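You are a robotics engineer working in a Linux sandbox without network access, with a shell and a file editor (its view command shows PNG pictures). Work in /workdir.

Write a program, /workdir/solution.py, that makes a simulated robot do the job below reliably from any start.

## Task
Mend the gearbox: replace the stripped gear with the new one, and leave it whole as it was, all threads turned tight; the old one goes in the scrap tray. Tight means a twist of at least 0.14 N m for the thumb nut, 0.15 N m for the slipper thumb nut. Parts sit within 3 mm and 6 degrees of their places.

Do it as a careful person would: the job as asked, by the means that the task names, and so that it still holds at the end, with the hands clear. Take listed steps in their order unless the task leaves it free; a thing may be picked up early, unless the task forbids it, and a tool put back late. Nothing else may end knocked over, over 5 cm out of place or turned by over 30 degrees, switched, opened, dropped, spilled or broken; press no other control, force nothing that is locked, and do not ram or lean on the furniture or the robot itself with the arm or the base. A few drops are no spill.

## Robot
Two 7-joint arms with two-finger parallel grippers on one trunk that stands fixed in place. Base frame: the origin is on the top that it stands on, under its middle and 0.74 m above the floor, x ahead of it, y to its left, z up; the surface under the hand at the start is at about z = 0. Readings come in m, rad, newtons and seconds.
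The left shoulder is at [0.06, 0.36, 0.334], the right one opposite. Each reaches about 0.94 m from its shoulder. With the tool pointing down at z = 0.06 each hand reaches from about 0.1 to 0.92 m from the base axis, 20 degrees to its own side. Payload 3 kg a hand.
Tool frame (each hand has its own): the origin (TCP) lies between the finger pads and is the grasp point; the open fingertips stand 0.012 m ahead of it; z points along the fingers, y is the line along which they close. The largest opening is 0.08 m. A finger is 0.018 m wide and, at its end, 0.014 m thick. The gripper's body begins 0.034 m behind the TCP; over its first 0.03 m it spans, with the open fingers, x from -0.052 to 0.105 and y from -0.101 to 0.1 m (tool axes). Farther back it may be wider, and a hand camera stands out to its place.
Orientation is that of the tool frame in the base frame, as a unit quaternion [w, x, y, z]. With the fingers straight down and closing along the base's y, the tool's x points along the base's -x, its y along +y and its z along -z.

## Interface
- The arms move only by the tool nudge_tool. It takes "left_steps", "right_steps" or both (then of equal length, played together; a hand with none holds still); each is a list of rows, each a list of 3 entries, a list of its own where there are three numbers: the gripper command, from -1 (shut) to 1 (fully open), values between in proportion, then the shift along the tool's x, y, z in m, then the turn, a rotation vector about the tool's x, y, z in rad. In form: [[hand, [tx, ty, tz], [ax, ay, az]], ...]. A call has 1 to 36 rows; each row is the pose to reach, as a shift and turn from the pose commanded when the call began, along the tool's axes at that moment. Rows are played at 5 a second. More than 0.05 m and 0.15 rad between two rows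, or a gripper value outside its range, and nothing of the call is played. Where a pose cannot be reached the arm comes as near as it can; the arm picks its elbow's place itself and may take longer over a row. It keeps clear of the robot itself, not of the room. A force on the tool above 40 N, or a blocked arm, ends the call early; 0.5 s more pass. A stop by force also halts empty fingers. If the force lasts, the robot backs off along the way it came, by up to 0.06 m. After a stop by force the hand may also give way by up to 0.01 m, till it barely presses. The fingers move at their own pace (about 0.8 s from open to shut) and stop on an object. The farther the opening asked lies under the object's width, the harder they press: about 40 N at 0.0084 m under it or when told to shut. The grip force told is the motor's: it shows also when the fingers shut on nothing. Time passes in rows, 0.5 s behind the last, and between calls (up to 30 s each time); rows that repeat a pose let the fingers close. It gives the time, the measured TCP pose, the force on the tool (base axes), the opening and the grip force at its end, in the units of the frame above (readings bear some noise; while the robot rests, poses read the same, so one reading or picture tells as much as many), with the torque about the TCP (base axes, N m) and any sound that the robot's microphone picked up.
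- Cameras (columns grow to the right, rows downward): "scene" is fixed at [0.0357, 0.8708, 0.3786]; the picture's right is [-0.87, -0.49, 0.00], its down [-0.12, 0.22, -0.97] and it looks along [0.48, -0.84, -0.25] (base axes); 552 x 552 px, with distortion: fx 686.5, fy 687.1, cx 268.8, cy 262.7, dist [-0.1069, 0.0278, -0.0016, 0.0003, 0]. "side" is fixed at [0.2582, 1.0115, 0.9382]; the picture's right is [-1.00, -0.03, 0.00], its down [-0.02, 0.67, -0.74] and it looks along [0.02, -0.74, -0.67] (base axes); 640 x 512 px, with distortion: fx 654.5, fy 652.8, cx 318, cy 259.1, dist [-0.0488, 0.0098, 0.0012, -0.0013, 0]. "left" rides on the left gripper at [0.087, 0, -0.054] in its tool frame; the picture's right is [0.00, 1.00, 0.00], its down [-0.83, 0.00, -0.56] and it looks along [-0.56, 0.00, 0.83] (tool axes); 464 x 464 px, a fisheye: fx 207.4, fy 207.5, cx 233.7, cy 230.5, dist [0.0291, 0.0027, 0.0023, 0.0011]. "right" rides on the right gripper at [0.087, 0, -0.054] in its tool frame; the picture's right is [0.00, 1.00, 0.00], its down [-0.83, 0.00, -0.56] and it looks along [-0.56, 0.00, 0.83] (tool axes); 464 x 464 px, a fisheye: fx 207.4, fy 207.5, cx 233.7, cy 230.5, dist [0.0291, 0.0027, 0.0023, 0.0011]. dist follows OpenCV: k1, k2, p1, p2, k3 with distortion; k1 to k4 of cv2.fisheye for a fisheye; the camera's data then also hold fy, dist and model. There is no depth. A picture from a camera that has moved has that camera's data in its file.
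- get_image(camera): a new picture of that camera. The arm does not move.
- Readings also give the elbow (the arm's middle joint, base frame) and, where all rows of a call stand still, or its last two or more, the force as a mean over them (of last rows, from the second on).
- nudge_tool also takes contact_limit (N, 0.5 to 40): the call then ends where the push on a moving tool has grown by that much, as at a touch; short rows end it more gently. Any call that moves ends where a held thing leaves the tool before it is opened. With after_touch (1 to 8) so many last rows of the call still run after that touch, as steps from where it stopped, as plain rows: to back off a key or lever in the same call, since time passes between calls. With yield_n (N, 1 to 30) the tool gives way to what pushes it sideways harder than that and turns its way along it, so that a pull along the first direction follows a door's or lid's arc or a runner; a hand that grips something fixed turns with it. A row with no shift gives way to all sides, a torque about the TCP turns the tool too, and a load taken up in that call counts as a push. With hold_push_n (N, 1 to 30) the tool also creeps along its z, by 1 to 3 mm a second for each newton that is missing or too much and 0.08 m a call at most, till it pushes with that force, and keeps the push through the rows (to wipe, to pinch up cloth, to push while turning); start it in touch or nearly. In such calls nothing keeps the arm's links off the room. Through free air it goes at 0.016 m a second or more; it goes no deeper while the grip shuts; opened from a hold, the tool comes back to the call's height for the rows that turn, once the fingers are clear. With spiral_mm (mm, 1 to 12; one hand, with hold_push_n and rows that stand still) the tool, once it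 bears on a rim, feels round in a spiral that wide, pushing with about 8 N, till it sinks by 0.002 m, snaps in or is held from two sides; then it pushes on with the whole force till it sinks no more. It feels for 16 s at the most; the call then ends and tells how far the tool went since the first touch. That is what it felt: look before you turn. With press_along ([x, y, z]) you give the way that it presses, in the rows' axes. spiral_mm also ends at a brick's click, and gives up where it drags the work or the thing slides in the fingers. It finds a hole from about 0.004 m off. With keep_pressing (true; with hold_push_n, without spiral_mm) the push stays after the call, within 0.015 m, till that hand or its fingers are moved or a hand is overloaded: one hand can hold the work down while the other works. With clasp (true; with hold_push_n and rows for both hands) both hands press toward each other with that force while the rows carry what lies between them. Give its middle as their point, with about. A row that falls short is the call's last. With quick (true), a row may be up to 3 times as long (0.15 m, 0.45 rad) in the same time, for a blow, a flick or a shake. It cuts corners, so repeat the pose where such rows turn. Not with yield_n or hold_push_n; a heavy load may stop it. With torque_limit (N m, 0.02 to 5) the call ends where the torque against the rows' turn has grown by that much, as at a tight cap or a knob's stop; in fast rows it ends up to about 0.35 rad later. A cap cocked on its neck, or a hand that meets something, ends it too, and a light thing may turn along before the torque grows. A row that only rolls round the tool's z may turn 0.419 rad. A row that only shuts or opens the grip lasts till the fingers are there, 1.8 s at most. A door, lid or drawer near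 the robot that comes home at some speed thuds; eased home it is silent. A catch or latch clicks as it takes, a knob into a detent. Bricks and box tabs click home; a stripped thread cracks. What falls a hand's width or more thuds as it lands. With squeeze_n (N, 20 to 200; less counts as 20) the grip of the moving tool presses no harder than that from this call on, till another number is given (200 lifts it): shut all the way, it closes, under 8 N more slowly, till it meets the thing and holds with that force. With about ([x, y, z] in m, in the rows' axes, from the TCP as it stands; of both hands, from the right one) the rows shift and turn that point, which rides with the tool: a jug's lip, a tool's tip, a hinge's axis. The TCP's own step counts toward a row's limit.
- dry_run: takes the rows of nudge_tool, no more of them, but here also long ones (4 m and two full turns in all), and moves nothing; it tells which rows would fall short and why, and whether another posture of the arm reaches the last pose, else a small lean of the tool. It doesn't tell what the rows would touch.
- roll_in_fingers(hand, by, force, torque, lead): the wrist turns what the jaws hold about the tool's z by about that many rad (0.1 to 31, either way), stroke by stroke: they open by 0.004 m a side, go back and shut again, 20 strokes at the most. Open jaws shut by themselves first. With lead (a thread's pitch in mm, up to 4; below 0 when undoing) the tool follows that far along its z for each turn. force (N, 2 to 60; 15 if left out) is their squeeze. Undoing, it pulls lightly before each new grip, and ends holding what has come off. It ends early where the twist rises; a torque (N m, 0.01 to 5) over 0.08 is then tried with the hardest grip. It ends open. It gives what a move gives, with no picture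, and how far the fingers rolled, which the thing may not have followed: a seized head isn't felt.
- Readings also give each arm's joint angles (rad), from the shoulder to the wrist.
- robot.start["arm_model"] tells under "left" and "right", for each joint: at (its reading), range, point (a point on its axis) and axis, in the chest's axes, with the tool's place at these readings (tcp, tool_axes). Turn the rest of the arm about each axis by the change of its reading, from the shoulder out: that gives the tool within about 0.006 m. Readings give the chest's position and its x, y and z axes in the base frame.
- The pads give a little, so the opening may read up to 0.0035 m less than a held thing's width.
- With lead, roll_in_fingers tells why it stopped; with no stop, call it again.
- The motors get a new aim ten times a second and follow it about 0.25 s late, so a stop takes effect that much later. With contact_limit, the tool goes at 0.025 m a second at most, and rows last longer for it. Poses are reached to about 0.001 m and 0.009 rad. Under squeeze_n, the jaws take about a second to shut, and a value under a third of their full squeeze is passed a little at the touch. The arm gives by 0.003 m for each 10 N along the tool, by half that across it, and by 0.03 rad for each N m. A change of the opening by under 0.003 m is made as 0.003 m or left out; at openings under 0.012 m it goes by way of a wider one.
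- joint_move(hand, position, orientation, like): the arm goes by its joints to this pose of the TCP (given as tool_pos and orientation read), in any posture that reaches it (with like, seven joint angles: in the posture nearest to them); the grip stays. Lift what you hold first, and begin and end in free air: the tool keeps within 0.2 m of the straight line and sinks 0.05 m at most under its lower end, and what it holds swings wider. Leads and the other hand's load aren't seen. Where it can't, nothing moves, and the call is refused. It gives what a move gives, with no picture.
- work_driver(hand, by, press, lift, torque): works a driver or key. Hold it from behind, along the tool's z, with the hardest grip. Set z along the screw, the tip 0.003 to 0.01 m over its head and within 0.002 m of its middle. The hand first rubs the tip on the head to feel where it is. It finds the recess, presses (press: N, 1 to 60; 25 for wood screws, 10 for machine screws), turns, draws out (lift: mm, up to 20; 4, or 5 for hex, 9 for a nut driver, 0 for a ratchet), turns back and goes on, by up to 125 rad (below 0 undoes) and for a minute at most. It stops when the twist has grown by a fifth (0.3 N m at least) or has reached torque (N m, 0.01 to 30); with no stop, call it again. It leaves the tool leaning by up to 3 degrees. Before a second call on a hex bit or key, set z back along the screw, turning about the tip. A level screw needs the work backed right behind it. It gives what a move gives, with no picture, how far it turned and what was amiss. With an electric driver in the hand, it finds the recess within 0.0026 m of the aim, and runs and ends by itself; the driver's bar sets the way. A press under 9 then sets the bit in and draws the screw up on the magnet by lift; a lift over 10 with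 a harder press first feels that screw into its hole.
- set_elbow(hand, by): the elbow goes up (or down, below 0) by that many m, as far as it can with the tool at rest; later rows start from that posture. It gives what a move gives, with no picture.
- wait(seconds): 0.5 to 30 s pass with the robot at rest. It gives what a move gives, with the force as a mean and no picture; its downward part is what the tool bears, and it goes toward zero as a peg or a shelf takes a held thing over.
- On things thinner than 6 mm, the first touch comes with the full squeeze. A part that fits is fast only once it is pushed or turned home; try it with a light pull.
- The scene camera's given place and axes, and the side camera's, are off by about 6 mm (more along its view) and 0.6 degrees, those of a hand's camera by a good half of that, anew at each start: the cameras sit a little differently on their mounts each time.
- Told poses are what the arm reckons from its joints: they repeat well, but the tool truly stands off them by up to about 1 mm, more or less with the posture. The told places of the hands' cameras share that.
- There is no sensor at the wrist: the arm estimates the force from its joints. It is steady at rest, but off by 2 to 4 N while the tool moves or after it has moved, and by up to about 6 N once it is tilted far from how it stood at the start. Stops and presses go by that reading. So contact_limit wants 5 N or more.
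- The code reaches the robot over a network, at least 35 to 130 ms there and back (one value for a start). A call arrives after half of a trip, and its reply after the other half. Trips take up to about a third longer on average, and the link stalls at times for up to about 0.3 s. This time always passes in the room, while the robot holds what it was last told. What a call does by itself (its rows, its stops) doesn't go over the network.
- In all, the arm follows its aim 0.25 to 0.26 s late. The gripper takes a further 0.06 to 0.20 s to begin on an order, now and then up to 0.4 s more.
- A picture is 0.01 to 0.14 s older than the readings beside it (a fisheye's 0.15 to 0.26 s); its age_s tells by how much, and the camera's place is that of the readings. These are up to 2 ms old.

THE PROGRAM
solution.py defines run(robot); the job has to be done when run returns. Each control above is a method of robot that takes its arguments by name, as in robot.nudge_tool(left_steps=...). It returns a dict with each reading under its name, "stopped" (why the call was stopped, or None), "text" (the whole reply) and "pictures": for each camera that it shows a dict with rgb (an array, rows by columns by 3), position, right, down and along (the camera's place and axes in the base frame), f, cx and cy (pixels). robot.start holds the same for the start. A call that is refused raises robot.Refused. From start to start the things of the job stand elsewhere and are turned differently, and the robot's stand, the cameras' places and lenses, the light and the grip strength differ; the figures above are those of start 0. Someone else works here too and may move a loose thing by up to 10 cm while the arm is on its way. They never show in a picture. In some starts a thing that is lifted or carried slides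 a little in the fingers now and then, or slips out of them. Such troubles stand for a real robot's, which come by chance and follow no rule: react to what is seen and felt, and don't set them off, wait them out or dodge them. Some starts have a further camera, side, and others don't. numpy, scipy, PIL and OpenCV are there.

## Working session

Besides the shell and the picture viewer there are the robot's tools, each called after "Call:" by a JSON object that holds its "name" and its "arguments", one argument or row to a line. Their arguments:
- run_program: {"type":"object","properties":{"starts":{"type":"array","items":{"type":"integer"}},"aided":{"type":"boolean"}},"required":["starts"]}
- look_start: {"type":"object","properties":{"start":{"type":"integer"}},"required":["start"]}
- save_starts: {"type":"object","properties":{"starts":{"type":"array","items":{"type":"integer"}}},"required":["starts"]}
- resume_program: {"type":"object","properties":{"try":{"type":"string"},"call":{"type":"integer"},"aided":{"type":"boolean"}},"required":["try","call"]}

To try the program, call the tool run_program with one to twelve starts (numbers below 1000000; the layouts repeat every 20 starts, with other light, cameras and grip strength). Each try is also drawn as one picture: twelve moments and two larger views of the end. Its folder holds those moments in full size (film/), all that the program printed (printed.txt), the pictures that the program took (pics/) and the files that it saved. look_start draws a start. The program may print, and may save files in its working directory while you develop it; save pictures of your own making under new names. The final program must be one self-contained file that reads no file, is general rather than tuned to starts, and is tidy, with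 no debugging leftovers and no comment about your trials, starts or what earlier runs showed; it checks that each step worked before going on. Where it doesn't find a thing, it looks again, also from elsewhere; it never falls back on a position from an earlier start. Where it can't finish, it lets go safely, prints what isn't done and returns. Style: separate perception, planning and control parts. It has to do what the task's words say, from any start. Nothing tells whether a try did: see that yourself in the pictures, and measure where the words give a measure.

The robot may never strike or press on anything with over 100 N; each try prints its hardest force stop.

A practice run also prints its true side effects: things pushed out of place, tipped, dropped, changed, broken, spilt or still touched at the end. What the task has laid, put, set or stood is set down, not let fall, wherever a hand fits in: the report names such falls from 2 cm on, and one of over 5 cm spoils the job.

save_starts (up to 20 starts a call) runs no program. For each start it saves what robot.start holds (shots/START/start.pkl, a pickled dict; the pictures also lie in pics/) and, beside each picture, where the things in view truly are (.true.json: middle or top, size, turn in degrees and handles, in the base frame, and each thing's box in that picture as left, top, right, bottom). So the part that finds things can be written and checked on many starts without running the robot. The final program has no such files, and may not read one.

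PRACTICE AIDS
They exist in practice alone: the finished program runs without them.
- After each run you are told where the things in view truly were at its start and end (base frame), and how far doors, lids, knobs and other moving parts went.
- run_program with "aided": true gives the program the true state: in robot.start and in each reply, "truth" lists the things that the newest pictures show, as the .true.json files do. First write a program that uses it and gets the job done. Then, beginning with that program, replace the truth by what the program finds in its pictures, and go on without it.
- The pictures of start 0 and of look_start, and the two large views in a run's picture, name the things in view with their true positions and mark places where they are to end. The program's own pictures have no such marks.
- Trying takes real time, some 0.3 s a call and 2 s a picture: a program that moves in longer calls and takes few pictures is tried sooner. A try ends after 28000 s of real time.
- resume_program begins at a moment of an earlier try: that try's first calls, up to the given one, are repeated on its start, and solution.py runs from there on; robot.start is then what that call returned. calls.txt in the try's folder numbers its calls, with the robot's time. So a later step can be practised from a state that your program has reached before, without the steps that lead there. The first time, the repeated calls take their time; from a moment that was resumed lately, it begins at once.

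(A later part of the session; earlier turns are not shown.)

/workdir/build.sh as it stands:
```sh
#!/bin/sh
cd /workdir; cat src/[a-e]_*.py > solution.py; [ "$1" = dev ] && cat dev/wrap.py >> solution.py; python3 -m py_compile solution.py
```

Call:
{"name": "run_program", "arguments": {
  "starts": [361,381,352,353,354,355,356,357,358,359,364,367],
  "aided": true
}}

```text
start 361: the program ran to its end; ended at 1153 s after 702 calls; force stops 0; side effects: none; picture: runs/047_start361/film.png
truly, at the start (base frame, m): differential gear middle [0.31, 0.294, 0.034], turned -90.0 degrees; new gear middle [0.17, 0.014, 0.009], turned -155.0 degrees; gear cover middle [0.31, 0.265, 0.037], turned -90.0 degrees; slipper spur gear middle [0.31, 0.231, 0.062], turned -90.0 degrees; pressure plate middle [0.31, 0.231, 0.071], turned -90.0 degrees; slipper spring middle [0.31, 0.231, 0.083], turned -90.0 degrees; thumb nut middle [0.31, 0.34, 0.055], turned -90.0 degrees; thumb nut middle [0.31, 0.19, 0.055], turned -90.0 degrees; slipper thumb nut middle [0.31, 0.231, 0.097], turned -90.0 degrees; scrap tray top [0.159, 0.178, 0.004], turned 112.0 degrees; gearbox leaflet middle [0.53, 0.287, 0.133], turned -86.0 degrees; red lead middle [0.425, -0.094, 0.003]; red plug middle [0.447, -0.17, 0.006], turned -179.0 degrees; black lead middle [0.335, -0.094, 0.003]; red plug middle [0.403, -0.17, 0.006], turned -179.0 degrees; black plug middle [0.357, -0.17, 0.006], turned -179.0 degrees
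truly, at the end (base frame, m): differential gear middle [0.31, 0.294, 0.034], turned -90.0 degrees; new gear middle [0.31, 0.254, 0.031], turned -94.0 degrees; gear cover middle [0.31, 0.265, 0.037], turned -90.0 degrees; slipper spur gear middle [0.31, 0.231, 0.062], turned -90.0 degrees; pressure plate middle [0.31, 0.231, 0.071], turned -90.0 degrees; slipper spring middle [0.31, 0.23, 0.083], turned -90.0 degrees; thumb nut middle [0.31, 0.34, 0.055], turned 113.0 degrees; thumb nut middle [0.31, 0.19, 0.055], turned 18.0 degrees; slipper thumb nut middle [0.31, 0.231, 0.097], turned -41.0 degrees; stripped gear middle [0.158, 0.179, 0.013], turned 85.0 degrees; scrap tray top [0.159, 0.178, 0.004], turned 112.0 degrees; scrap tray middle [0.159, 0.178, 0.011], turned 112.0 degrees; white lead middle [0.245, -0.094, 0.003]; black lead middle [0.335, -0.094, 0.003]; gearbox leaflet middle [0.53, 0.287, 0.133], turned -86.0 degrees; white plug middle [0.223, -0.168, 0.006], turned -137.0 degrees
Starting over with the thumb nut by the slipper: the fingers are empty.
Starting over with the stripped gear: the fingers are empty.
Starting over with the thumb nut by the differential: the fingers are empty.
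Starting over with the slipper thumb nut: the fingers are empty.
The gearbox is mended and the stripped gear is in the scrap tray.

start 381: the program ran to its end; ended at 1371 s after 794 calls; force stops 0; side effects: none; picture: runs/047_start381/film.png
truly, at the start (base frame, m): differential gear middle [0.31, 0.294, 0.034], turned -90.0 degrees; new gear middle [0.17, 0.014, 0.009], turned -155.0 degrees; gear cover middle [0.31, 0.265, 0.037], turned -90.0 degrees; inner slipper plate middle [0.31, 0.231, 0.053], turned -90.0 degrees; slipper spur gear middle [0.31, 0.231, 0.062], turned -90.0 degrees; pressure plate middle [0.31, 0.231, 0.071], turned -90.0 degrees; slipper spring middle [0.31, 0.231, 0.083], turned -90.0 degrees; thumb nut middle [0.31, 0.34, 0.055], turned -90.0 degrees; thumb nut middle [0.31, 0.19, 0.055], turned -90.0 degrees; slipper thumb nut middle [0.31, 0.231, 0.097], turned -90.0 degrees; scrap tray top [0.159, 0.178, 0.004], turned 112.0 degrees; gearbox leaflet middle [0.53, 0.287, 0.133], turned -86.0 degrees; red lead middle [0.425, -0.094, 0.003]; black lead middle [0.335, -0.094, 0.003]; red plug middle [0.447, -0.17, 0.006], turned -179.0 degrees; red plug middle [0.403, -0.17, 0.006], turned -179.0 degrees
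truly, at the end (base frame, m): differential gear middle [0.31, 0.294, 0.034], turned -90.0 degrees; new gear middle [0.31, 0.254, 0.031], turned -149.0 degrees; gear cover middle [0.31, 0.265, 0.037], turned -90.0 degrees; inner slipper plate middle [0.31, 0.231, 0.053], turned 105.0 degrees; slipper spur gear middle [0.31, 0.231, 0.062], turned 11.0 degrees; pressure plate middle [0.31, 0.231, 0.071], turned -90.0 degrees; slipper spring middle [0.31, 0.23, 0.083], turned -30.0 degrees; thumb nut middle [0.31, 0.34, 0.055], turned 11.0 degrees; thumb nut middle [0.31, 0.19, 0.055], turned -64.0 degrees; slipper thumb nut middle [0.31, 0.231, 0.097], turned -24.0 degrees; stripped gear middle [0.158, 0.179, 0.013], turned 62.0 degrees; scrap tray top [0.158, 0.178, 0.004], turned 112.0 degrees; scrap tray middle [0.158, 0.178, 0.011], turned 112.0 degrees; white lead middle [0.245, -0.094, 0.003]; black lead middle [0.335, -0.094, 0.003]; gearbox leaflet middle [0.53, 0.287, 0.133], turned -86.0 degrees
Starting over with the stripped gear: the fingers are empty.
Starting over with the new gear: the fingers are empty.
Starting over with the thumb nut by the differential: the fingers are empty.
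Starting over with the spur gear: the fingers are empty.
Starting over with the slipper thumb nut: the fingers are empty.
The gearbox is mended and the stripped gear is in the scrap tray.

start 352: the program ran to its end; ended at 1478 s after 878 calls; force stops 2, the hardest at 40 N; side effects: none; picture: runs/047_start352/film.png
truly, at the start (base frame, m): differential gear middle [0.31, 0.194, 0.034], turned -90.0 degrees; new gear middle [0.234, 0.068, 0.009], turned 153.0 degrees; gear cover middle [0.31, 0.165, 0.037], turned -90.0 degrees; slipper spur gear middle [0.31, 0.131, 0.062], turned -90.0 degrees; pressure plate middle [0.31, 0.131, 0.071], turned -90.0 degrees; slipper spring middle [0.31, 0.131, 0.083], turned -90.0 degrees; thumb nut middle [0.31, 0.24, 0.055], turned -90.0 degrees; thumb nut middle [0.31, 0.09, 0.055], turned -90.0 degrees; slipper thumb nut middle [0.31, 0.131, 0.097], turned -90.0 degrees; scrap tray top [0.431, 0.205, 0.004], turned 103.0 degrees; gearbox leaflet middle [0.604, 0.115, 0.133], turned -93.0 degrees; scrap tray middle [0.431, 0.205, 0.011], turned 103.0 degrees; orange t-shirt middle [0.601, 0.59, 0.039], its own corners (two of the hem, then the upper outer ends) [[0.681, 0.586, 0.006], [0.606, 0.567, 0.005], [0.584, 0.689, 0.005], [0.662, 0.517, 0.007]], the middle of its top edge [0.511, 0.643, 0.005], 17% lying open; laundry tub middle [0.61, 0.6, 0.045], turned -90.0 degrees
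truly, at the end (base frame, m): differential gear middle [0.31, 0.194, 0.034], turned -72.0 degrees; new gear middle [0.31, 0.154, 0.031], turned 63.0 degrees; gear cover middle [0.31, 0.165, 0.037], turned -90.0 degrees; slipper spur gear middle [0.31, 0.131, 0.062], turned -90.0 degrees; pressure plate middle [0.31, 0.131, 0.071], turned -90.0 degrees; slipper spring middle [0.311, 0.13, 0.083], turned -68.0 degrees; thumb nut middle [0.31, 0.24, 0.055], turned -114.0 degrees; thumb nut middle [0.31, 0.09, 0.055], turned 156.0 degrees; slipper thumb nut middle [0.31, 0.131, 0.097], turned 100.0 degrees; stripped gear middle [0.434, 0.207, 0.013], turned -7.0 degrees; scrap tray top [0.431, 0.205, 0.004], turned 103.0 degrees; scrap tray middle [0.431, 0.205, 0.011], turned 103.0 degrees; gearbox leaflet middle [0.604, 0.115, 0.133], turned -93.0 degrees
Starting over with the stripped gear: the fingers are empty.
Starting over with the stripped gear: the fingers are empty.
Starting over with the stripped gear: the fingers are empty.
Starting over with the thumb nut by the slipper: the fingers are empty.
Starting over with the thumb nut by the differential: the fingers are empty.
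Starting over with the slipper thumb nut: the fingers are empty.
The gearbox is mended and the stripped gear is in the scrap tray.

start 353: the program ran to its end; ended at 1795 s after 999 calls; force stops 2, the hardest at 40 N; side effects: none; picture: runs/047_start353/film.png
truly, at the start (base frame, m): differential gear middle [0.31, 0.194, 0.034], turned -90.0 degrees; new gear middle [0.241, -0.114, 0.009], turned 14.0 degrees; gear cover middle [0.31, 0.165, 0.037], turned -90.0 degrees; slipper spur gear middle [0.31, 0.131, 0.062], turned -90.0 degrees; pressure plate middle [0.31, 0.131, 0.071], turned -90.0 degrees; slipper spring middle [0.31, 0.131, 0.083], turned -90.0 degrees; thumb nut middle [0.31, 0.24, 0.055], turned -90.0 degrees; thumb nut middle [0.31, 0.09, 0.055], turned -90.0 degrees; slipper thumb nut middle [0.31, 0.131, 0.097], turned -90.0 degrees; scrap tray top [0.452, -0.047, 0.004], turned -88.0 degrees; gearbox leaflet middle [0.614, 0.152, 0.133], turned -89.0 degrees; scrap tray middle [0.452, -0.047, 0.011], turned -88.0 degrees; orange t-shirt middle [0.601, 0.59, 0.039], its own corners (two of the hem, then the upper outer ends) [[0.682, 0.585, 0.006], [0.606, 0.567, 0.005], [0.585, 0.688, 0.005], [0.662, 0.517, 0.007]], the middle of its top edge [0.511, 0.643, 0.005], 17% lying open; laundry tub middle [0.61, 0.6, 0.045], turned -90.0 degrees; red lead middle [0.425, -0.194, 0.003]; black lead middle [0.335, -0.194, 0.003]
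truly, at the end (base frame, m): differential gear middle [0.31, 0.194, 0.034], turned -90.0 degrees; new gear middle [0.31, 0.154, 0.031], turned 28.0 degrees; gear cover middle [0.31, 0.165, 0.037], turned -90.0 degrees; slipper spur gear middle [0.31, 0.131, 0.062], turned -93.0 degrees; pressure plate middle [0.31, 0.131, 0.071], turned -91.0 degrees; slipper spring middle [0.31, 0.129, 0.083], turned -105.0 degrees; thumb nut middle [0.31, 0.24, 0.055], turned 54.0 degrees; thumb nut middle [0.31, 0.09, 0.055], turned 119.0 degrees; slipper thumb nut middle [0.31, 0.131, 0.097], turned -10.0 degrees; stripped gear middle [0.456, -0.049, 0.013], turned -161.0 degrees; scrap tray top [0.452, -0.047, 0.004], turned -88.0 degrees; scrap tray middle [0.452, -0.047, 0.011], turned -88.0 degrees; red lead middle [0.425, -0.194, 0.003]; black lead middle [0.335, -0.194, 0.003]; gearbox leaflet middle [0.614, 0.152, 0.133], turned -89.0 degrees; red plug middle [0.447, -0.27, 0.006], turned -179.0 degrees
Starting over with the spur gear: the part sits askew in the fingers.
Starting over with the inner slipper plate: the right hand did not get to [0.311 0.13  0.123].
Starting over with the stripped gear: the fingers are empty.
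Starting over with the gear cover: the right hand did not get to [0.161 0.113 0.02 ].
Starting over with the gear cover: the right hand did not get to [0.212 0.107 0.047].
Starting over with the gear cover: the right hand did not get to [0.212 0.107 0.047].
Starting over with the thumb nut by the slipper: the fingers are empty.
Starting over with the thumb nut by the slipper: the right hand did not get to [0.292 0.03  0.015].
Starting over with the thumb nut by the slipper: the right hand did not get to [0.292 0.03  0.015].
Starting over with the thumb nut by the slipper: the fingers are empty.
Starting over with the slipper thumb nut: the fingers are empty.
The gearbox is mended and the stripped gear is in the scrap tray.

start 354: the program ran to its end; ended at 1207 s after 796 calls; force stops 0; side effects: gb nut on the floor; picture: runs/047_start354/film.png
truly, at the start (base frame, m): differential gear middle [0.31, 0.194, 0.034], turned -90.0 degrees; new gear middle [0.192, -0.068, 0.009], turned -123.0 degrees; gear cover middle [0.31, 0.165, 0.037], turned -90.0 degrees; slipper spur gear middle [0.31, 0.131, 0.062], turned -90.0 degrees; pressure plate middle [0.31, 0.131, 0.071], turned -90.0 degrees; slipper spring middle [0.31, 0.131, 0.083], turned -90.0 degrees; thumb nut middle [0.31, 0.24, 0.055], turned -90.0 degrees; thumb nut middle [0.31, 0.09, 0.055], turned -90.0 degrees; slipper thumb nut middle [0.31, 0.131, 0.097], turned -90.0 degrees; scrap tray top [0.417, -0.06, 0.004], turned -51.0 degrees; gearbox leaflet middle [0.601, 0.106, 0.133], turned -90.0 degrees; scrap tray middle [0.417, -0.06, 0.011], turned -51.0 degrees; orange t-shirt middle [0.601, 0.59, 0.039], its own corners (two of the hem, then the upper outer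 ends) [[0.681, 0.586, 0.006], [0.606, 0.567, 0.005], [0.584, 0.689, 0.005], [0.662, 0.517, 0.007]], the middle of its top edge [0.511, 0.643, 0.005], 17% lying open; red lead middle [0.425, -0.194, 0.003]; laundry tub middle [0.61, 0.6, 0.045], turned -90.0 degrees; red plug middle [0.447, -0.27, 0.006], turned -179.0 degrees
truly, at the end (base frame, m): differential gear middle [0.31, 0.194, 0.034], turned -90.0 degrees; new gear middle [0.31, 0.154, 0.031], turned -33.0 degrees; gear cover middle [0.31, 0.165, 0.037], turned -90.0 degrees; inner slipper plate middle [0.32, 0.341, 0.005], turned -60.0 degrees; slipper spur gear middle [0.28, -0.04, 0.004], turned -90.0 degrees; pressure plate middle [0.35, 0.011, 0.005], turned -60.0 degrees; slipper spring middle [0.033, -0.901, 0.007], turned 77.0 degrees; thumb nut middle [0.199, 0.0, 0.007], turned -8.0 degrees; thumb nut middle [-0.463, 0.15, -0.73], turned 91.0 degrees; slipper thumb nut middle [0.37, 0.311, 0.007], turned -9.0 degrees; stripped gear middle [0.418, -0.06, 0.013], turned 148.0 degrees; scrap tray top [0.417, -0.06, 0.004], turned -51.0 degrees; scrap tray middle [0.417, -0.06, 0.011], turned -51.0 degrees; gearbox leaflet middle [0.601, 0.106, 0.133], turned -90.0 degrees
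Starting over with the stripped gear: the fingers are empty.
Starting over with the new gear: the right hand did not get to [ 0.192 -0.069  0.042].
Starting over with the thumb nut by the slipper: the fingers are empty.
Starting over with the thumb nut by the slipper: the fingers are empty.
Starting over with the thumb nut by the slipper: the fingers are empty.
Starting over with the thumb nut by the slipper: the fingers are empty.
Stopped: the thumb nut by the slipper has got away and is not to be found.
Not done: fit the thumb nut by the slipper; fit the thumb nut by the differential; fit the inner slipper plate; fit the spur gear; fit the pressure plate; fit the slipper spring; fit the slipper thumb nut; check the result.

start 355: the program ran to its end; ended at 1558 s after 902 calls; force stops 0; side effects: none; picture: runs/047_start355/film.png
truly, at the start (base frame, m): differential gear middle [0.31, 0.244, 0.034], turned -90.0 degrees; new gear middle [0.171, -0.006, 0.009], turned -45.0 degrees; gear cover middle [0.31, 0.215, 0.037], turned -90.0 degrees; slipper spur gear middle [0.31, 0.181, 0.062], turned -90.0 degrees; pressure plate middle [0.31, 0.181, 0.071], turned -90.0 degrees; slipper spring middle [0.31, 0.181, 0.083], turned -90.0 degrees; thumb nut middle [0.31, 0.29, 0.055], turned -90.0 degrees; thumb nut middle [0.31, 0.14, 0.055], turned -90.0 degrees; slipper thumb nut middle [0.31, 0.181, 0.097], turned -90.0 degrees; scrap tray top [0.286, -0.009, 0.004], turned 157.0 degrees; gearbox leaflet middle [0.532, 0.205, 0.133], turned -74.0 degrees; orange t-shirt middle [0.601, 0.64, 0.039], its own corners (two of the hem, then the upper outer ends) [[0.681, 0.636, 0.006], [0.606, 0.617, 0.005], [0.584, 0.739, 0.005],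 [0.662, 0.567, 0.007]], the middle of its top edge [0.511, 0.693, 0.005], 17% lying open; laundry tub middle [0.61, 0.65, 0.045], turned -90.0 degrees; red lead middle [0.425, -0.144, 0.003]; scrap tray middle [0.286, -0.009, 0.011], turned 157.0 degrees
truly, at the end (base frame, m): differential gear middle [0.31, 0.244, 0.034], turned -90.0 degrees; new gear middle [0.31, 0.204, 0.031], turned -15.0 degrees; gear cover middle [0.31, 0.215, 0.037], turned -90.0 degrees; slipper spur gear middle [0.31, 0.181, 0.062], turned -90.0 degrees; pressure plate middle [0.31, 0.181, 0.071], turned -120.0 degrees; slipper spring middle [0.311, 0.18, 0.083], turned -15.0 degrees; thumb nut middle [0.31, 0.29, 0.055], turned 16.0 degrees; thumb nut middle [0.31, 0.14, 0.055], turned -93.0 degrees; slipper thumb nut middle [0.31, 0.181, 0.097], turned -7.0 degrees; stripped gear middle [0.286, -0.009, 0.013], turned 72.0 degrees; scrap tray top [0.286, -0.009, 0.004], turned 157.0 degrees; scrap tray middle [0.286, -0.009, 0.011], turned 157.0 degrees; white lead middle [0.245, -0.144, 0.003]; black lead middle [0.335, -0.144, 0.003]; red lead middle [0.425, -0.144, 0.003]; white plug middle [0.267, -0.218, 0.006], turned -148.0 degrees
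Starting over with the stripped gear: the fingers are empty.
Starting over with the stripped gear: the fingers are empty.
Starting over with the new gear: the fingers are empty.
Starting over with the new gear: the fingers are empty.
Starting over with the thumb nut by the differential: the fingers are empty.
Starting over with the thumb nut by the differential: the fingers are empty.
Starting over with the slipper thumb nut: the fingers are empty.
The gearbox is mended and the stripped gear is in the scrap tray.

start 356: the program ran to its end; ended at 679 s after 427 calls; force stops 0; side effects: none; picture: runs/047_start356/film.png
truly, at the start (base frame, m): differential gear middle [0.31, 0.194, 0.034], turned -90.0 degrees; new gear middle [0.291, -0.144, 0.009], turned 9.0 degrees; gear cover middle [0.31, 0.165, 0.037], turned -90.0 degrees; inner slipper plate middle [0.31, 0.131, 0.053], turned -90.0 degrees; slipper spur gear middle [0.31, 0.131, 0.062], turned -90.0 degrees; pressure plate middle [0.31, 0.131, 0.071], turned -90.0 degrees; slipper spring middle [0.31, 0.131, 0.083], turned -90.0 degrees; thumb nut middle [0.31, 0.24, 0.055], turned -90.0 degrees; thumb nut middle [0.31, 0.09, 0.055], turned -90.0 degrees; slipper thumb nut middle [0.31, 0.131, 0.097], turned -90.0 degrees; scrap tray top [0.303, -0.029, 0.004], turned 64.0 degrees; gearbox leaflet middle [0.539, 0.098, 0.133], turned -91.0 degrees; orange t-shirt middle [0.601, 0.59, 0.039], its own corners (two of the hem, then the upper outer ends) [[0.681, 0.586, 0.006], [0.606, 0.567, 0.005], [0.584, 0.689, 0.005], [0.662, 0.517, 0.007]], the middle of its top edge [0.511, 0.643, 0.005], 17% lying open; laundry tub middle [0.61, 0.6, 0.045], turned -90.0 degrees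; red lead middle [0.425, -0.194, 0.003]; scrap tray middle [0.303, -0.029, 0.011], turned 64.0 degrees
truly, at the end (base frame, m): differential gear middle [0.31, 0.194, 0.034], turned -90.0 degrees; new gear middle [0.291, -0.144, 0.009], turned 9.0 degrees; gear cover middle [0.074, 0.147, 0.011], turned -87.0 degrees; inner slipper plate middle [0.331, 0.4, 0.005], turned 60.0 degrees; slipper spur gear middle [0.17, -0.02, 0.004], turned -90.0 degrees; pressure plate middle [0.38, 0.33, 0.005], turned 180.0 degrees; slipper spring middle [0.21, 0.031, 0.007], turned -91.0 degrees; thumb nut middle [0.22, 0.2, 0.007], turned 110.0 degrees; thumb nut middle [0.22, 0.082, 0.007], turned -168.0 degrees; slipper thumb nut middle [0.32, 0.33, 0.007], turned -7.0 degrees; stripped gear middle [0.145, 0.089, 0.009], turned -18.0 degrees; scrap tray top [0.303, -0.029, 0.004], turned 64.0 degrees; scrap tray middle [0.303, -0.029, 0.011], turned 64.0 degrees; white lead middle [0.245, -0.194, 0.003]; black lead middle [0.335, -0.194, 0.003]; gearbox leaflet middle [0.539, 0.098, 0.133], turned -91.0 degrees
Starting over with the stripped gear: the fingers are empty.
Stopped: there is no room for the stripped gear.
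Not done: put the stripped gear in the scrap tray; fit the new gear; fit the gear cover; fit the thumb nut by the slipper; fit the thumb nut by the differential; fit the inner slipper plate; fit the spur gear; fit the pressure plate; fit the slipper spring; fit the slipper thumb nut; check the result.

start 357: the program ran to its end; ended at 1271 s after 779 calls; force stops 0; side effects: none; picture: runs/047_start357/film.png
truly, at the start (base frame, m): differential gear middle [0.31, 0.244, 0.034], turned -90.0 degrees; new gear middle [0.344, 0.017, 0.009], turned 169.0 degrees; gear cover middle [0.31, 0.215, 0.037], turned -90.0 degrees; inner slipper plate middle [0.31, 0.181, 0.053], turned -90.0 degrees; slipper spur gear middle [0.31, 0.181, 0.062], turned -90.0 degrees; pressure plate middle [0.31, 0.181, 0.071], turned -90.0 degrees; slipper spring middle [0.31, 0.181, 0.083], turned -90.0 degrees; thumb nut middle [0.31, 0.29, 0.055], turned -90.0 degrees; thumb nut middle [0.31, 0.14, 0.055], turned -90.0 degrees; slipper thumb nut middle [0.31, 0.181, 0.097], turned -90.0 degrees; scrap tray top [0.18, 0.008, 0.004], turned 12.0 degrees; gearbox leaflet middle [0.524, 0.179, 0.133], turned -78.0 degrees; red lead middle [0.425, -0.144, 0.003]; orange t-shirt middle [0.601, 0.64, 0.039], its own corners (two of the hem, then the upper outer ends) [[0.682, 0.635, 0.006], [0.606, 0.617, 0.005], [0.585, 0.738, 0.005], [0.662, 0.567, 0.007]], the middle of its top edge [0.511, 0.693, 0.005], 17% lying open
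truly, at the end (base frame, m): differential gear middle [0.31, 0.244, 0.034], turned -90.0 degrees; new gear middle [0.31, 0.204, 0.031], turned 154.0 degrees; gear cover middle [0.31, 0.215, 0.037], turned -90.0 degrees; inner slipper plate middle [0.31, 0.181, 0.053], turned 135.0 degrees; slipper spur gear middle [0.31, 0.181, 0.062], turned -96.0 degrees; pressure plate middle [0.31, 0.181, 0.071], turned -90.0 degrees; slipper spring middle [0.311, 0.18, 0.083], turned -106.0 degrees; thumb nut middle [0.31, 0.29, 0.055], turned -113.0 degrees; thumb nut middle [0.31, 0.14, 0.055], turned 7.0 degrees; slipper thumb nut middle [0.31, 0.181, 0.097], turned 9.0 degrees; stripped gear middle [0.181, 0.011, 0.013], turned -133.0 degrees; scrap tray top [0.18, 0.008, 0.004], turned 12.0 degrees; scrap tray middle [0.18, 0.008, 0.011], turned 12.0 degrees; white lead middle [0.245, -0.144, 0.003]; black lead middle [0.335, -0.144, 0.003]; white plug middle [0.223, -0.218, 0.006], turned -137.0 degrees
Starting over with the stripped gear: the fingers are empty.
Starting over with the thumb nut by the slipper: the fingers are empty.
Starting over with the thumb nut by the slipper: the fingers are empty.
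Starting over with the slipper thumb nut: the fingers are empty.
The gearbox is mended and the stripped gear is in the scrap tray.

start 358: the program ran to its end; ended at 1506 s after 879 calls; force stops 0; side effects: none; picture: runs/047_start358/film.png
truly, at the start (base frame, m): differential gear middle [0.31, 0.194, 0.034], turned -90.0 degrees; new gear middle [0.262, -0.001, 0.009], turned -75.0 degrees; gear cover middle [0.31, 0.165, 0.037], turned -90.0 degrees; inner slipper plate middle [0.31, 0.131, 0.053], turned -90.0 degrees; slipper spur gear middle [0.31, 0.131, 0.062], turned -90.0 degrees; pressure plate middle [0.31, 0.131, 0.071], turned -90.0 degrees; slipper spring middle [0.31, 0.131, 0.083], turned -90.0 degrees; thumb nut middle [0.31, 0.24, 0.055], turned -90.0 degrees; thumb nut middle [0.31, 0.09, 0.055], turned -90.0 degrees; slipper thumb nut middle [0.31, 0.131, 0.097], turned -90.0 degrees; scrap tray top [0.437, 0.024, 0.004], turned -69.0 degrees; orange t-shirt middle [0.601, 0.59, 0.039], its own corners (two of the hem, then the upper outer ends) [[0.682, 0.585, 0.006], [0.606, 0.567, 0.005], [0.585, 0.688, 0.005], [0.662, 0.517, 0.007]], the middle of its top edge [0.511, 0.643, 0.005], 17% lying open; scrap tray middle [0.437, 0.024, 0.011], turned -69.0 degrees; laundry tub middle [0.61, 0.6, 0.045], turned -90.0 degrees; red lead middle [0.425, -0.194, 0.003]; gearbox leaflet middle [0.615, 0.211, 0.133], turned -89.0 degrees
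truly, at the end (base frame, m): differential gear middle [0.31, 0.194, 0.034], turned -90.0 degrees; new gear middle [0.31, 0.154, 0.031], turned 0.0 degrees; gear cover middle [0.31, 0.165, 0.037], turned -90.0 degrees; inner slipper plate middle [0.31, 0.131, 0.053], turned 130.0 degrees; slipper spur gear middle [0.31, 0.131, 0.062], turned -95.0 degrees; pressure plate middle [0.31, 0.131, 0.071], turned -97.0 degrees; slipper spring middle [0.311, 0.13, 0.083], turned -105.0 degrees; thumb nut middle [0.31, 0.24, 0.055], turned 171.0 degrees; thumb nut middle [0.31, 0.09, 0.055], turned 101.0 degrees; slipper thumb nut middle [0.31, 0.131, 0.097], turned -8.0 degrees; stripped gear middle [0.441, 0.027, 0.013], turned 44.0 degrees; scrap tray top [0.437, 0.024, 0.004], turned -69.0 degrees; scrap tray middle [0.437, 0.024, 0.011], turned -69.0 degrees; gearbox leaflet middle [0.615, 0.211, 0.133], turned -89.0 degrees; red lead middle [0.425, -0.194, 0.003]; black lead middle [0.335, -0.194, 0.003]
Starting over with the stripped gear: the fingers are empty.
Starting over with the thumb nut by the slipper: the fingers are empty.
Starting over with the thumb nut by the slipper: the fingers are empty.
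Starting over with the thumb nut by the slipper: the thumb nut by the slipper does not take the thread.
Starting over with the thumb nut by the slipper: the thumb nut by the slipper does not take the thread.
Starting over with the slipper thumb nut: the fingers are empty.
The gearbox is mended and the stripped gear is in the scrap tray.

start 359: the program ran to its end; ended at 1359 s after 859 calls; force stops 0; side effects: none; picture: runs/047_start359/film.png
truly, at the start (base frame, m): differential gear middle [0.31, 0.194, 0.034], turned -90.0 degrees; new gear middle [0.33, -0.01, 0.009], turned 12.0 degrees; gear cover middle [0.31, 0.165, 0.037], turned -90.0 degrees; slipper spur gear middle [0.31, 0.131, 0.062], turned -90.0 degrees; pressure plate middle [0.31, 0.131, 0.071], turned -90.0 degrees; slipper spring middle [0.31, 0.131, 0.083], turned -90.0 degrees; thumb nut middle [0.31, 0.24, 0.055], turned -90.0 degrees; thumb nut middle [0.31, 0.09, 0.055], turned -90.0 degrees; slipper thumb nut middle [0.31, 0.131, 0.097], turned -90.0 degrees; scrap tray top [0.145, 0.087, 0.004], turned -139.0 degrees; gearbox leaflet middle [0.567, 0.087, 0.133], turned -81.0 degrees; orange t-shirt middle [0.601, 0.59, 0.039], its own corners (two of the hem, then the upper outer ends) [[0.681, 0.586, 0.006], [0.606, 0.567, 0.005], [0.584, 0.689, 0.005], [0.662, 0.517, 0.007]], the middle of its top edge [0.511, 0.643, 0.005], 17% lying open; laundry tub middle [0.61, 0.6, 0.045], turned -90.0 degrees
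truly, at the end (base frame, m): differential gear middle [0.31, 0.194, 0.034], turned -90.0 degrees; new gear middle [0.31, 0.154, 0.031], turned 117.0 degrees; gear cover middle [0.31, 0.165, 0.037], turned -90.0 degrees; slipper spur gear middle [0.31, 0.131, 0.062], turned -121.0 degrees; pressure plate middle [0.31, 0.131, 0.071], turned -75.0 degrees; slipper spring middle [0.31, 0.13, 0.083], turned -120.0 degrees; thumb nut middle [0.31, 0.24, 0.055], turned -141.0 degrees; thumb nut middle [0.31, 0.09, 0.055], turned -86.0 degrees; slipper thumb nut middle [0.31, 0.131, 0.097], turned -35.0 degrees; stripped gear middle [0.141, 0.091, 0.013], turned -39.0 degrees; scrap tray top [0.145, 0.087, 0.004], turned -139.0 degrees; scrap tray middle [0.145, 0.087, 0.011], turned -139.0 degrees; white lead middle [0.245, -0.194, 0.003]; black lead middle [0.335, -0.194, 0.003]; white plug middle [0.223, -0.268, 0.006], turned -137.0 degrees; white plug middle [0.267, -0.268, 0.006], turned -148.0 degrees
Starting over with the stripped gear: the fingers are empty.
Starting over with the thumb nut by the slipper: the fingers are empty.
Starting over with the thumb nut by the differential: the fingers are empty.
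Starting over with the inner slipper plate: the fingers are empty.
Starting over with the slipper thumb nut: the fingers are empty.
The gearbox is mended and the stripped gear is in the scrap tray.

start 364: the program ran to its end; ended at 3020 s after 1396 calls; force stops 1, the hardest at 40 N; side effects: none; picture: runs/047_start364/film.png
truly, at the start (base frame, m): differential gear middle [0.31, 0.194, 0.034], turned -90.0 degrees; new gear middle [0.334, -0.125, 0.009], turned -105.0 degrees; gear cover middle [0.31, 0.165, 0.037], turned -90.0 degrees; inner slipper plate middle [0.31, 0.131, 0.053], turned -90.0 degrees; slipper spur gear middle [0.31, 0.131, 0.062], turned -90.0 degrees; pressure plate middle [0.31, 0.131, 0.071], turned -90.0 degrees; slipper spring middle [0.31, 0.131, 0.083], turned -90.0 degrees; thumb nut middle [0.31, 0.24, 0.055], turned -90.0 degrees; thumb nut middle [0.31, 0.09, 0.055], turned -90.0 degrees; slipper thumb nut middle [0.31, 0.131, 0.097], turned -90.0 degrees; scrap tray top [0.156, 0.082, 0.004], turned -75.0 degrees; gearbox leaflet middle [0.494, 0.112, 0.133], turned -89.0 degrees; orange t-shirt middle [0.601, 0.59, 0.039], its own corners (two of the hem, then the upper outer ends) [[0.681, 0.586, 0.006], [0.606, 0.567, 0.005], [0.584, 0.689, 0.005], [0.662, 0.517, 0.007]], the middle of its top edge [0.511, 0.643, 0.005], 17% lying open; laundry tub middle [0.61, 0.6, 0.045], turned -90.0 degrees
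truly, at the end (base frame, m): differential gear middle [0.31, 0.194, 0.034], turned -90.0 degrees; new gear middle [0.275, 0.099, 0.017], turned -105.0 degrees; gear cover middle [0.31, -0.034, 0.011], turned -154.0 degrees; inner slipper plate middle [0.18, -0.041, 0.005], turned -90.0 degrees; slipper spur gear middle [0.281, 0.35, 0.004], turned -120.0 degrees; pressure plate middle [0.187, 0.277, 0.005], turned 180.0 degrees; slipper spring middle [0.199, 0.0, 0.007], turned -60.0 degrees; thumb nut middle [0.25, 0.02, 0.007], turned 174.0 degrees; thumb nut middle [0.281, -0.091, 0.007], turned -52.0 degrees; slipper thumb nut middle [0.35, 0.37, 0.007], turned -67.0 degrees; stripped gear middle [0.155, 0.083, 0.013], turned 84.0 degrees; scrap tray top [0.156, 0.082, 0.004], turned -75.0 degrees; red lead middle [0.425, -0.194, 0.003]; black lead middle [0.335, -0.194, 0.003]; red plug middle [0.403, -0.27, 0.006], turned -179.0 degrees; red plug middle [0.447, -0.27, 0.006], turned -179.0 degrees
Starting over with the stripped gear: the fingers are empty.
Starting over with the new gear: the fingers are empty.
Starting over with the new gear: the fingers are empty.
Starting over with the new gear: the fingers are empty.
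Stopped: the new gear could not be set upright.
Not done: fit the new gear; fit the gear cover; fit the thumb nut by the slipper; fit the thumb nut by the differential; fit the inner slipper plate; fit the spur gear; fit the pressure plate; fit the slipper spring; fit the slipper thumb nut; check the result.

start 367: the program ran to its end; ended at 1260 s after 633 calls; force stops 0; side effects: gb worn was dropped, not set down; picture: runs/047_start367/film.png
truly, at the start (base frame, m): differential gear middle [0.31, 0.244, 0.034], turned -90.0 degrees; new gear middle [0.291, -0.124, 0.009], turned -76.0 degrees; gear cover middle [0.31, 0.215, 0.037], turned -90.0 degrees; inner slipper plate middle [0.31, 0.181, 0.053], turned -90.0 degrees; slipper spur gear middle [0.31, 0.181, 0.062], turned -90.0 degrees; pressure plate middle [0.31, 0.181, 0.071], turned -90.0 degrees; slipper spring middle [0.31, 0.181, 0.083], turned -90.0 degrees; thumb nut middle [0.31, 0.29, 0.055], turned -90.0 degrees; thumb nut middle [0.31, 0.14, 0.055], turned -90.0 degrees; slipper thumb nut middle [0.31, 0.181, 0.097], turned -90.0 degrees; scrap tray top [0.301, 0.0, 0.004], turned -25.0 degrees; gearbox leaflet middle [0.609, 0.267, 0.133], turned -91.0 degrees; scrap tray middle [0.301, 0.0, 0.011], turned -25.0 degrees; red lead middle [0.425, -0.144, 0.003]
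truly, at the end (base frame, m): differential gear middle [0.31, 0.244, 0.034], turned -90.0 degrees; new gear middle [0.291, -0.124, 0.009], turned -76.0 degrees; gear cover middle [0.169, 0.121, 0.011], turned -90.0 degrees; inner slipper plate middle [0.379, 0.401, 0.005], turned 60.0 degrees; slipper spur gear middle [0.44, 0.011, 0.004], turned -90.0 degrees; pressure plate middle [0.289, 0.37, 0.005], turned -120.0 degrees; slipper spring middle [0.369, 0.07, 0.007], turned -90.0 degrees; thumb nut middle [0.399, 0.24, 0.007], turned -34.0 degrees; thumb nut middle [0.41, 0.071, 0.007], turned -59.0 degrees; slipper thumb nut middle [0.389, 0.341, 0.007], turned -7.0 degrees; scrap tray top [0.301, 0.0, 0.004], turned -25.0 degrees; white lead middle [0.245, -0.144, 0.003]; white plug middle [0.223, -0.218, 0.006], turned -137.0 degrees; scrap tray middle [0.301, 0.0, 0.011], turned -25.0 degrees; white plug middle [0.267, -0.218, 0.006], turned -148.0 degrees; black lead middle [0.335, -0.144, 0.003]
Starting over with the stripped gear: the fingers are empty.
Starting over with the stripped gear: the fingers are empty.
Starting over with the stripped gear: the fingers are empty.
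Starting over with the stripped gear: the fingers are empty.
Stopped: the stripped gear has got away and is not to be found.
Not done: put the stripped gear in the scrap tray; fit the new gear; fit the gear cover; fit the thumb nut by the slipper; fit the thumb nut by the differential; fit the inner slipper plate; fit the spur gear; fit the pressure plate; fit the slipper spring; fit the slipper thumb nut; check the result.
```

```bash
cd /workdir; ./build.sh; grep -h "INJECT\|STANCE\|^! \|LOC\|rescue" runs/047_start356/log.txt | cut -c1-220; echo; tail -60 runs/047_start356/log.txt | cut -c1-200
```

```text
INJECT drop stripped gear (308.4,114.4,135.4)
!  scrap stripped gear Slipped the fingers are empty
LOC stripped gear at (307.8,115.3) calls 257 273 -> ('(217.9,105.4,14.5)', 85) truth {((0.218, 0.105, 0.013), 90)} cpu14
LOC stripped gear at (210.1,102.1) calls 273 289 -> ('(218.3,106.3,14.4)', 87) truth {((0.218, 0.105, 0.013), 90)} cpu16
> rescue stripped gear t474 real896
!  rescue stripped gear Slipped the stripped gear did not come along
LOC stripped gear at (251.1,134.3) calls 298 314 -> ('(217.3,106.1,15.3)', 68) truth {((0.218, 0.105, 0.013), 90)} cpu12
LOC stripped gear at (210.3,102.5) calls 314 330 -> ('(218.4,106.1,14.4)', 88) truth {((0.218, 0.105, 0.013), 90)} cpu16
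> rescue stripped gear t544 real1069
!  rescue stripped gear Slipped the fingers are empty
LOC stripped gear at (206.3,105.1) calls 341 357 -> ('(222.3,105.3,14.6)', 89) truth {((0.222, 0.104, 0.013), 90)} cpu13
> rescue stripped gear t593 real1165
  STANCE tilt 45 gh 16.3 places 12
  STANCE tilt 45 gh 16.3 places 6
  STANCE tilt 45 gh 16.3 places 3
  STANCE tilt 45 gh 16.3 places 2
  STANCE tilt 45 gh 16.3 places 1
  STANCE tilt 40 gh 16.5 places 5
!  set_aside stripped gear Failure there is no room for the stripped gear
!  recover stripped gear Failure there is no room for the stripped gear

> set_aside stripped gear t626 real1206
  STANCE tilt 45 gh 16.3 places 12
  366 dry right hand would fall short: row 2, 3, 4, 5, 6 (row 2: the arm would meet the other arm; short by 0.014 m and 0.175 rad;
  367 dry right hand would fall short: row 4, 5, 6, 7, 8 (row 4: the arm would meet the other arm; short by 0.045 m and 0.0 rad; n
  370 t628.5 r 2 (246.2,105.7,135.7) y-180 F [-0.3, 0.0, -3.1] Tz -0.03 j0.0 op 25.4 g 18.0   
  372 t631.5 r 11 (179.7,120.2,134.8) y180 F [1.6, -0.8, -1.6] Tz 0.25 j-0.3 op 25.4 g 17.3   
  373 pic  INHAND stripped gear tool(12.3,0.2,9.8) tilt 25 yaw 133.0
  STANCE tilt 45 gh 16.3 places 6
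  374 dry right hand would fall short: row 2, 3, 4 (row 2: the arm would meet the robot's body; short by 0.038 m and 0.0 rad; anot
  375 dry right hand would fall short: row 4, 5, 6 (row 4: the arm would meet the robot's body; short by 0.04 m and 0.0 rad; anoth
  376 dry right hand would fall short: row 1, 2, 3, 4, 5, 6, 7, 8 (row 1: the arm would meet the other arm; short by 0.008 m and 0
  378 dry right hand would fall short: row 1, 2, 3, 4, 5, 6, 7, 8 (row 1: the arm would meet the other arm; short by 0.006 m and 0
  380 dry right hand would fall short: row 1, 2, 3, 4 (row 1: the arm would meet the other arm; short by 0.006 m and 0.332 rad; an
  382 t635.3 r 5 (269.9,119.5,135.4) y180 F [0.3, 0.1, -1.4] Tz 0.19 j-0.3 op 25.4 g 17.3   
  383 t639.9 r 20 (269.4,120.0,135.1) y30 F [-0.8, -0.2, 0.1] Tz 0.02 j-0.4 op 25.4 g 17.1   
  384 t641.8 r 6 (270.3,120.2,134.9) y0 F [-0.3, -0.5, 0.3] Tz 0.09 j-0.4 op 25.4 g 16.9   
  385 t643.6 r 6 (140.2,160.1,134.5) y0 F [-0.6, -0.4, 0.2] Tz 0.1 j-0.3 op 25.4 g 16.7   
  386 pic  INHAND stripped gear tool(12.2,-0.1,9.5) tilt 24 yaw -47.0
  STANCE tilt 45 gh 16.3 places 3
  387 dry right hand would fall short: row 4, 5, 6, 7 (row 4: the arm would meet the robot's body; short by 0.047 m and 0.0 rad; a
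  388 dry right hand would fall short: row 6, 7, 8, 9 (row 6: the arm would meet the robot's body; short by 0.047 m and 0.0 rad; a
  389 dry right hand would fall short: row 5, 6, 7, 8, 9 (row 5: the arm would meet the other arm; short by 0.159 m and 0.0 rad; n
  390 dry right hand would fall short: row 1, 2, 3, 4, 5, 6, 7 (row 1: the arm would meet the robot's body; short by 0.02 m and 0.
  391 dry right hand would fall short: row 2, 3, 4, 5, 6, 7, 8 (row 2: the arm would meet the other arm; short by 0.003 m and 0.12
  393 dry right hand would fall short: row 2, 3, 4, 5, 6, 7, 8 (row 2: the arm would meet the other arm; short by 0.002 m and 0.05
  395 dry right hand would fall short: row 2, 3, 4 (row 2: the arm would meet the other arm; short by 0.002 m and 0.052 rad; anoth
  397 t647.8 r 6 (269.5,119.9,135.3) y-0 F [-0.6, -0.1, 0.4] Tz 0.08 j-0.4 op 25.4 g 16.7   
  398 t652.4 r 20 (269.5,119.9,135.1) y150 F [-0.4, 0.1, -0.9] Tz 0.11 j-0.3 op 25.4 g 16.9   
  399 t654.2 r 6 (269.7,120.1,135.3) y-180 F [0.5, -0.1, -1.4] Tz 0.29 j-0.3 op 25.4 g 16.9   
  400 t655.7 r 4 (220.6,129.9,134.9) y-180 F [2.4, 0.4, -1.3] Tz 0.26 j-0.3 op 25.4 g 16.9   
  401 pic  INHAND stripped gear tool(12.4,-0.1,9.9) tilt 24 yaw 133.0
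  STANCE tilt 45 gh 16.3 places 2
  402 dry right hand would fall short: row 2, 3, 4 (row 2: the arm would meet the robot's body; short by 0.03 m and 0.0 rad; anoth
  403 dry right hand would fall short: row 4, 5, 6 (row 4: the arm would meet the robot's body; short by 0.03 m and 0.0 rad; anoth
  404 dry right hand would fall short: row 3, 4, 5, 6, 7 (row 3: the arm would meet the other arm; short by 0.158 m and 0.0 rad; n
  405 dry right hand would fall short: row 1, 2, 3, 4, 5 (row 1: the arm would meet the other arm; short by 0.154 m and 0.367 rad;
  408 t660.8 r 6 (170.3,59.7,135.4) y150 F [0.7, 1.6, 0.0] Tz 0.03 j0.8 op 25.4 g 17.4   
  409 pic  INHAND stripped gear tool(12.1,-0.4,10.4) tilt 25 yaw 103.0
  STANCE tilt 45 gh 16.3 places 1
  410 dry right hand would fall short: row 3, 4, 5, 6, 7 (row 3: the arm would meet the other arm; short by 0.159 m and 0.0 rad; n
  411 dry right hand would fall short: row 1, 2, 3, 4, 5 (row 1: the arm would meet the other arm; short by 0.238 m and 0.0 rad; n
  412 dry right hand would fall short: row 3, 4, 5, 6, 7 (row 3: the arm would meet the other arm; short by 0.145 m and 0.0 rad; n
  413 dry right hand would fall short: row 1, 2, 3, 4, 5 (row 1: the arm would meet the other arm; short by 0.223 m and 0.0 rad; n
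  STANCE tilt 40 gh 16.5 places 5
  414 dry right hand would fall short: row 1, 2, 3, 4, 5 (row 1: the arm would meet the other arm; short by 0.052 m and 0.035 rad;
  415 dry right hand would fall short: row 3, 4, 5, 6, 7 (row 3: the arm would meet the other arm; short by 0.021 m and 0.0 rad; n
  416 dry right hand would fall short: row 3, 4, 5, 6, 7 (row 3: the arm would meet the other arm; short by 0.145 m and 0.0 rad; n
  417 dry right hand would fall short: row 1, 2, 3, 4, 5 (row 1: the arm would meet the other arm; short by 0.236 m and 0.07 rad; 
  421 t668.2 r 18 (150.3,90.8,134.3) y30 F [-1.0, -1.4, 0.3] Tz 0.0 j0.6 op 25.4 g 17.4   
  422 pic  INHAND stripped gear tool(11.0,-0.4,11.3) tilt 29 yaw -18.0
!  set_aside stripped gear Failure there is no room for the stripped gear
!  recover stripped gear Failure there is no room for the stripped gear
> stand_clear  t668 real1327
  423 t673.2 r 20 (150.0,90.6,35.6) y30 F [-1.1, -0.1, 2.0] Tz 0.21 j0.6 op 25.4 g 17.2 c  
  424 t674.7 r 8 (149.4,90.5,24.9) y30 F [0.1, 0.3, 0.1] Tz 0.06 j0.6 op 25.4 g 17.0 c STOP row 4 : the force on the tool changed by as much as was asked 
  425 t676.1 r 1 (150.8,90.4,24.6) y30 F [-0.7, 0.6, 0.3] Tz 0.24 j0.6 op 37.4 g 0.1   
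  426 t677.5 r 4 (150.3,90.9,135.2) y30 F [-1.4, 0.0, -1.7] Tz 0.01 j0.7 op 37.4 g 0.0   
  427 t678.7 r 3 (151.2,91.2,220.9) y30 F [-1.9, -1.0, -1.4] Tz 0.11 j0.7 op 37.4 g 0.0   
gearbox (310.0,165.0,0.0) 0.22869433015773902 mount (-1.1,0.1,3.3,-1.5,-6.7,3.8)
END t679 real1342
```

```bash
cd /workdir && mkdir -p keep/src_047 && cp src/*.py keep/src_047/ && cp keep/src_045/*.py src/ && ./build.sh && cmp solution.py keep/solution_045.py && cmp solution.py runs/045_start351/solution.py && echo "identical to the version run on 340-351" && python3 dev/lint.py; grep -c "truth\|INJECT\|pickle\|_log" solution.py; for s in $(seq 340 351); do echo "$s: $(tr '\n' '|' < runs/045_start$s/printed.txt | cut -c1-330)"; done
```

```text
identical to the version run on 340-351
unused def run 1771
long lines >120: 0 max 120
0
340: Starting over with the gear cover: the right hand did not get to [0.15  0.122 0.02 ].|The gearbox is mended and the stripped gear is in the scrap tray.|
341: Starting over with the stripped gear: the fingers are empty.|Stopped: the stripped gear could not be set upright.|Not done: put the stripped gear in the scrap tray; fit the new gear; fit the gear cover; fit the thumb nut by the slipper; fit the thumb nut by the differential; fit the inner slipper plate; fit the spur gear; fit th
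342: The gearbox is mended and the stripped gear is in the scrap tray.|
343: Starting over with the thumb nut by the slipper: the fingers are empty.|Starting over with the thumb nut by the differential: the thumb nut by the differential does not take the thread.|Starting over with the thumb nut by the differential: the fingers are empty.|Starting over with the thumb nut by the differential: the thumb nut
344: Starting over with the spur gear: the fingers are empty.|Starting over with the slipper thumb nut: the slipper thumb nut does not go home.|Starting over with the slipper thumb nut: the part sits askew in the fingers.|Starting over with the slipper thumb nut: the part sits askew in the fingers.|The gearbox is mended and the strip
345: Starting over with the thumb nut by the slipper: the fingers are empty.|The gearbox is mended and the stripped gear is in the scrap tray.|
346: Starting over with the pressure plate: the fingers are empty.|The gearbox is mended and the stripped gear is in the scrap tray.|
347: Starting over with the inner slipper plate: the fingers are empty.|The gearbox is mended and the stripped gear is in the scrap tray.|
348: The gearbox is mended and the stripped gear is in the scrap tray.|
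349: Starting over with the gear cover: the fingers are empty.|Starting over with the pressure plate: the fingers are empty.|The gearbox is mended and the stripped gear is in the scrap tray.|
350: Starting over with the inner slipper plate: the fingers are empty.|The gearbox is mended and the stripped gear is in the scrap tray.|
351: The gearbox is mended and the stripped gear is in the scrap tray.|
```

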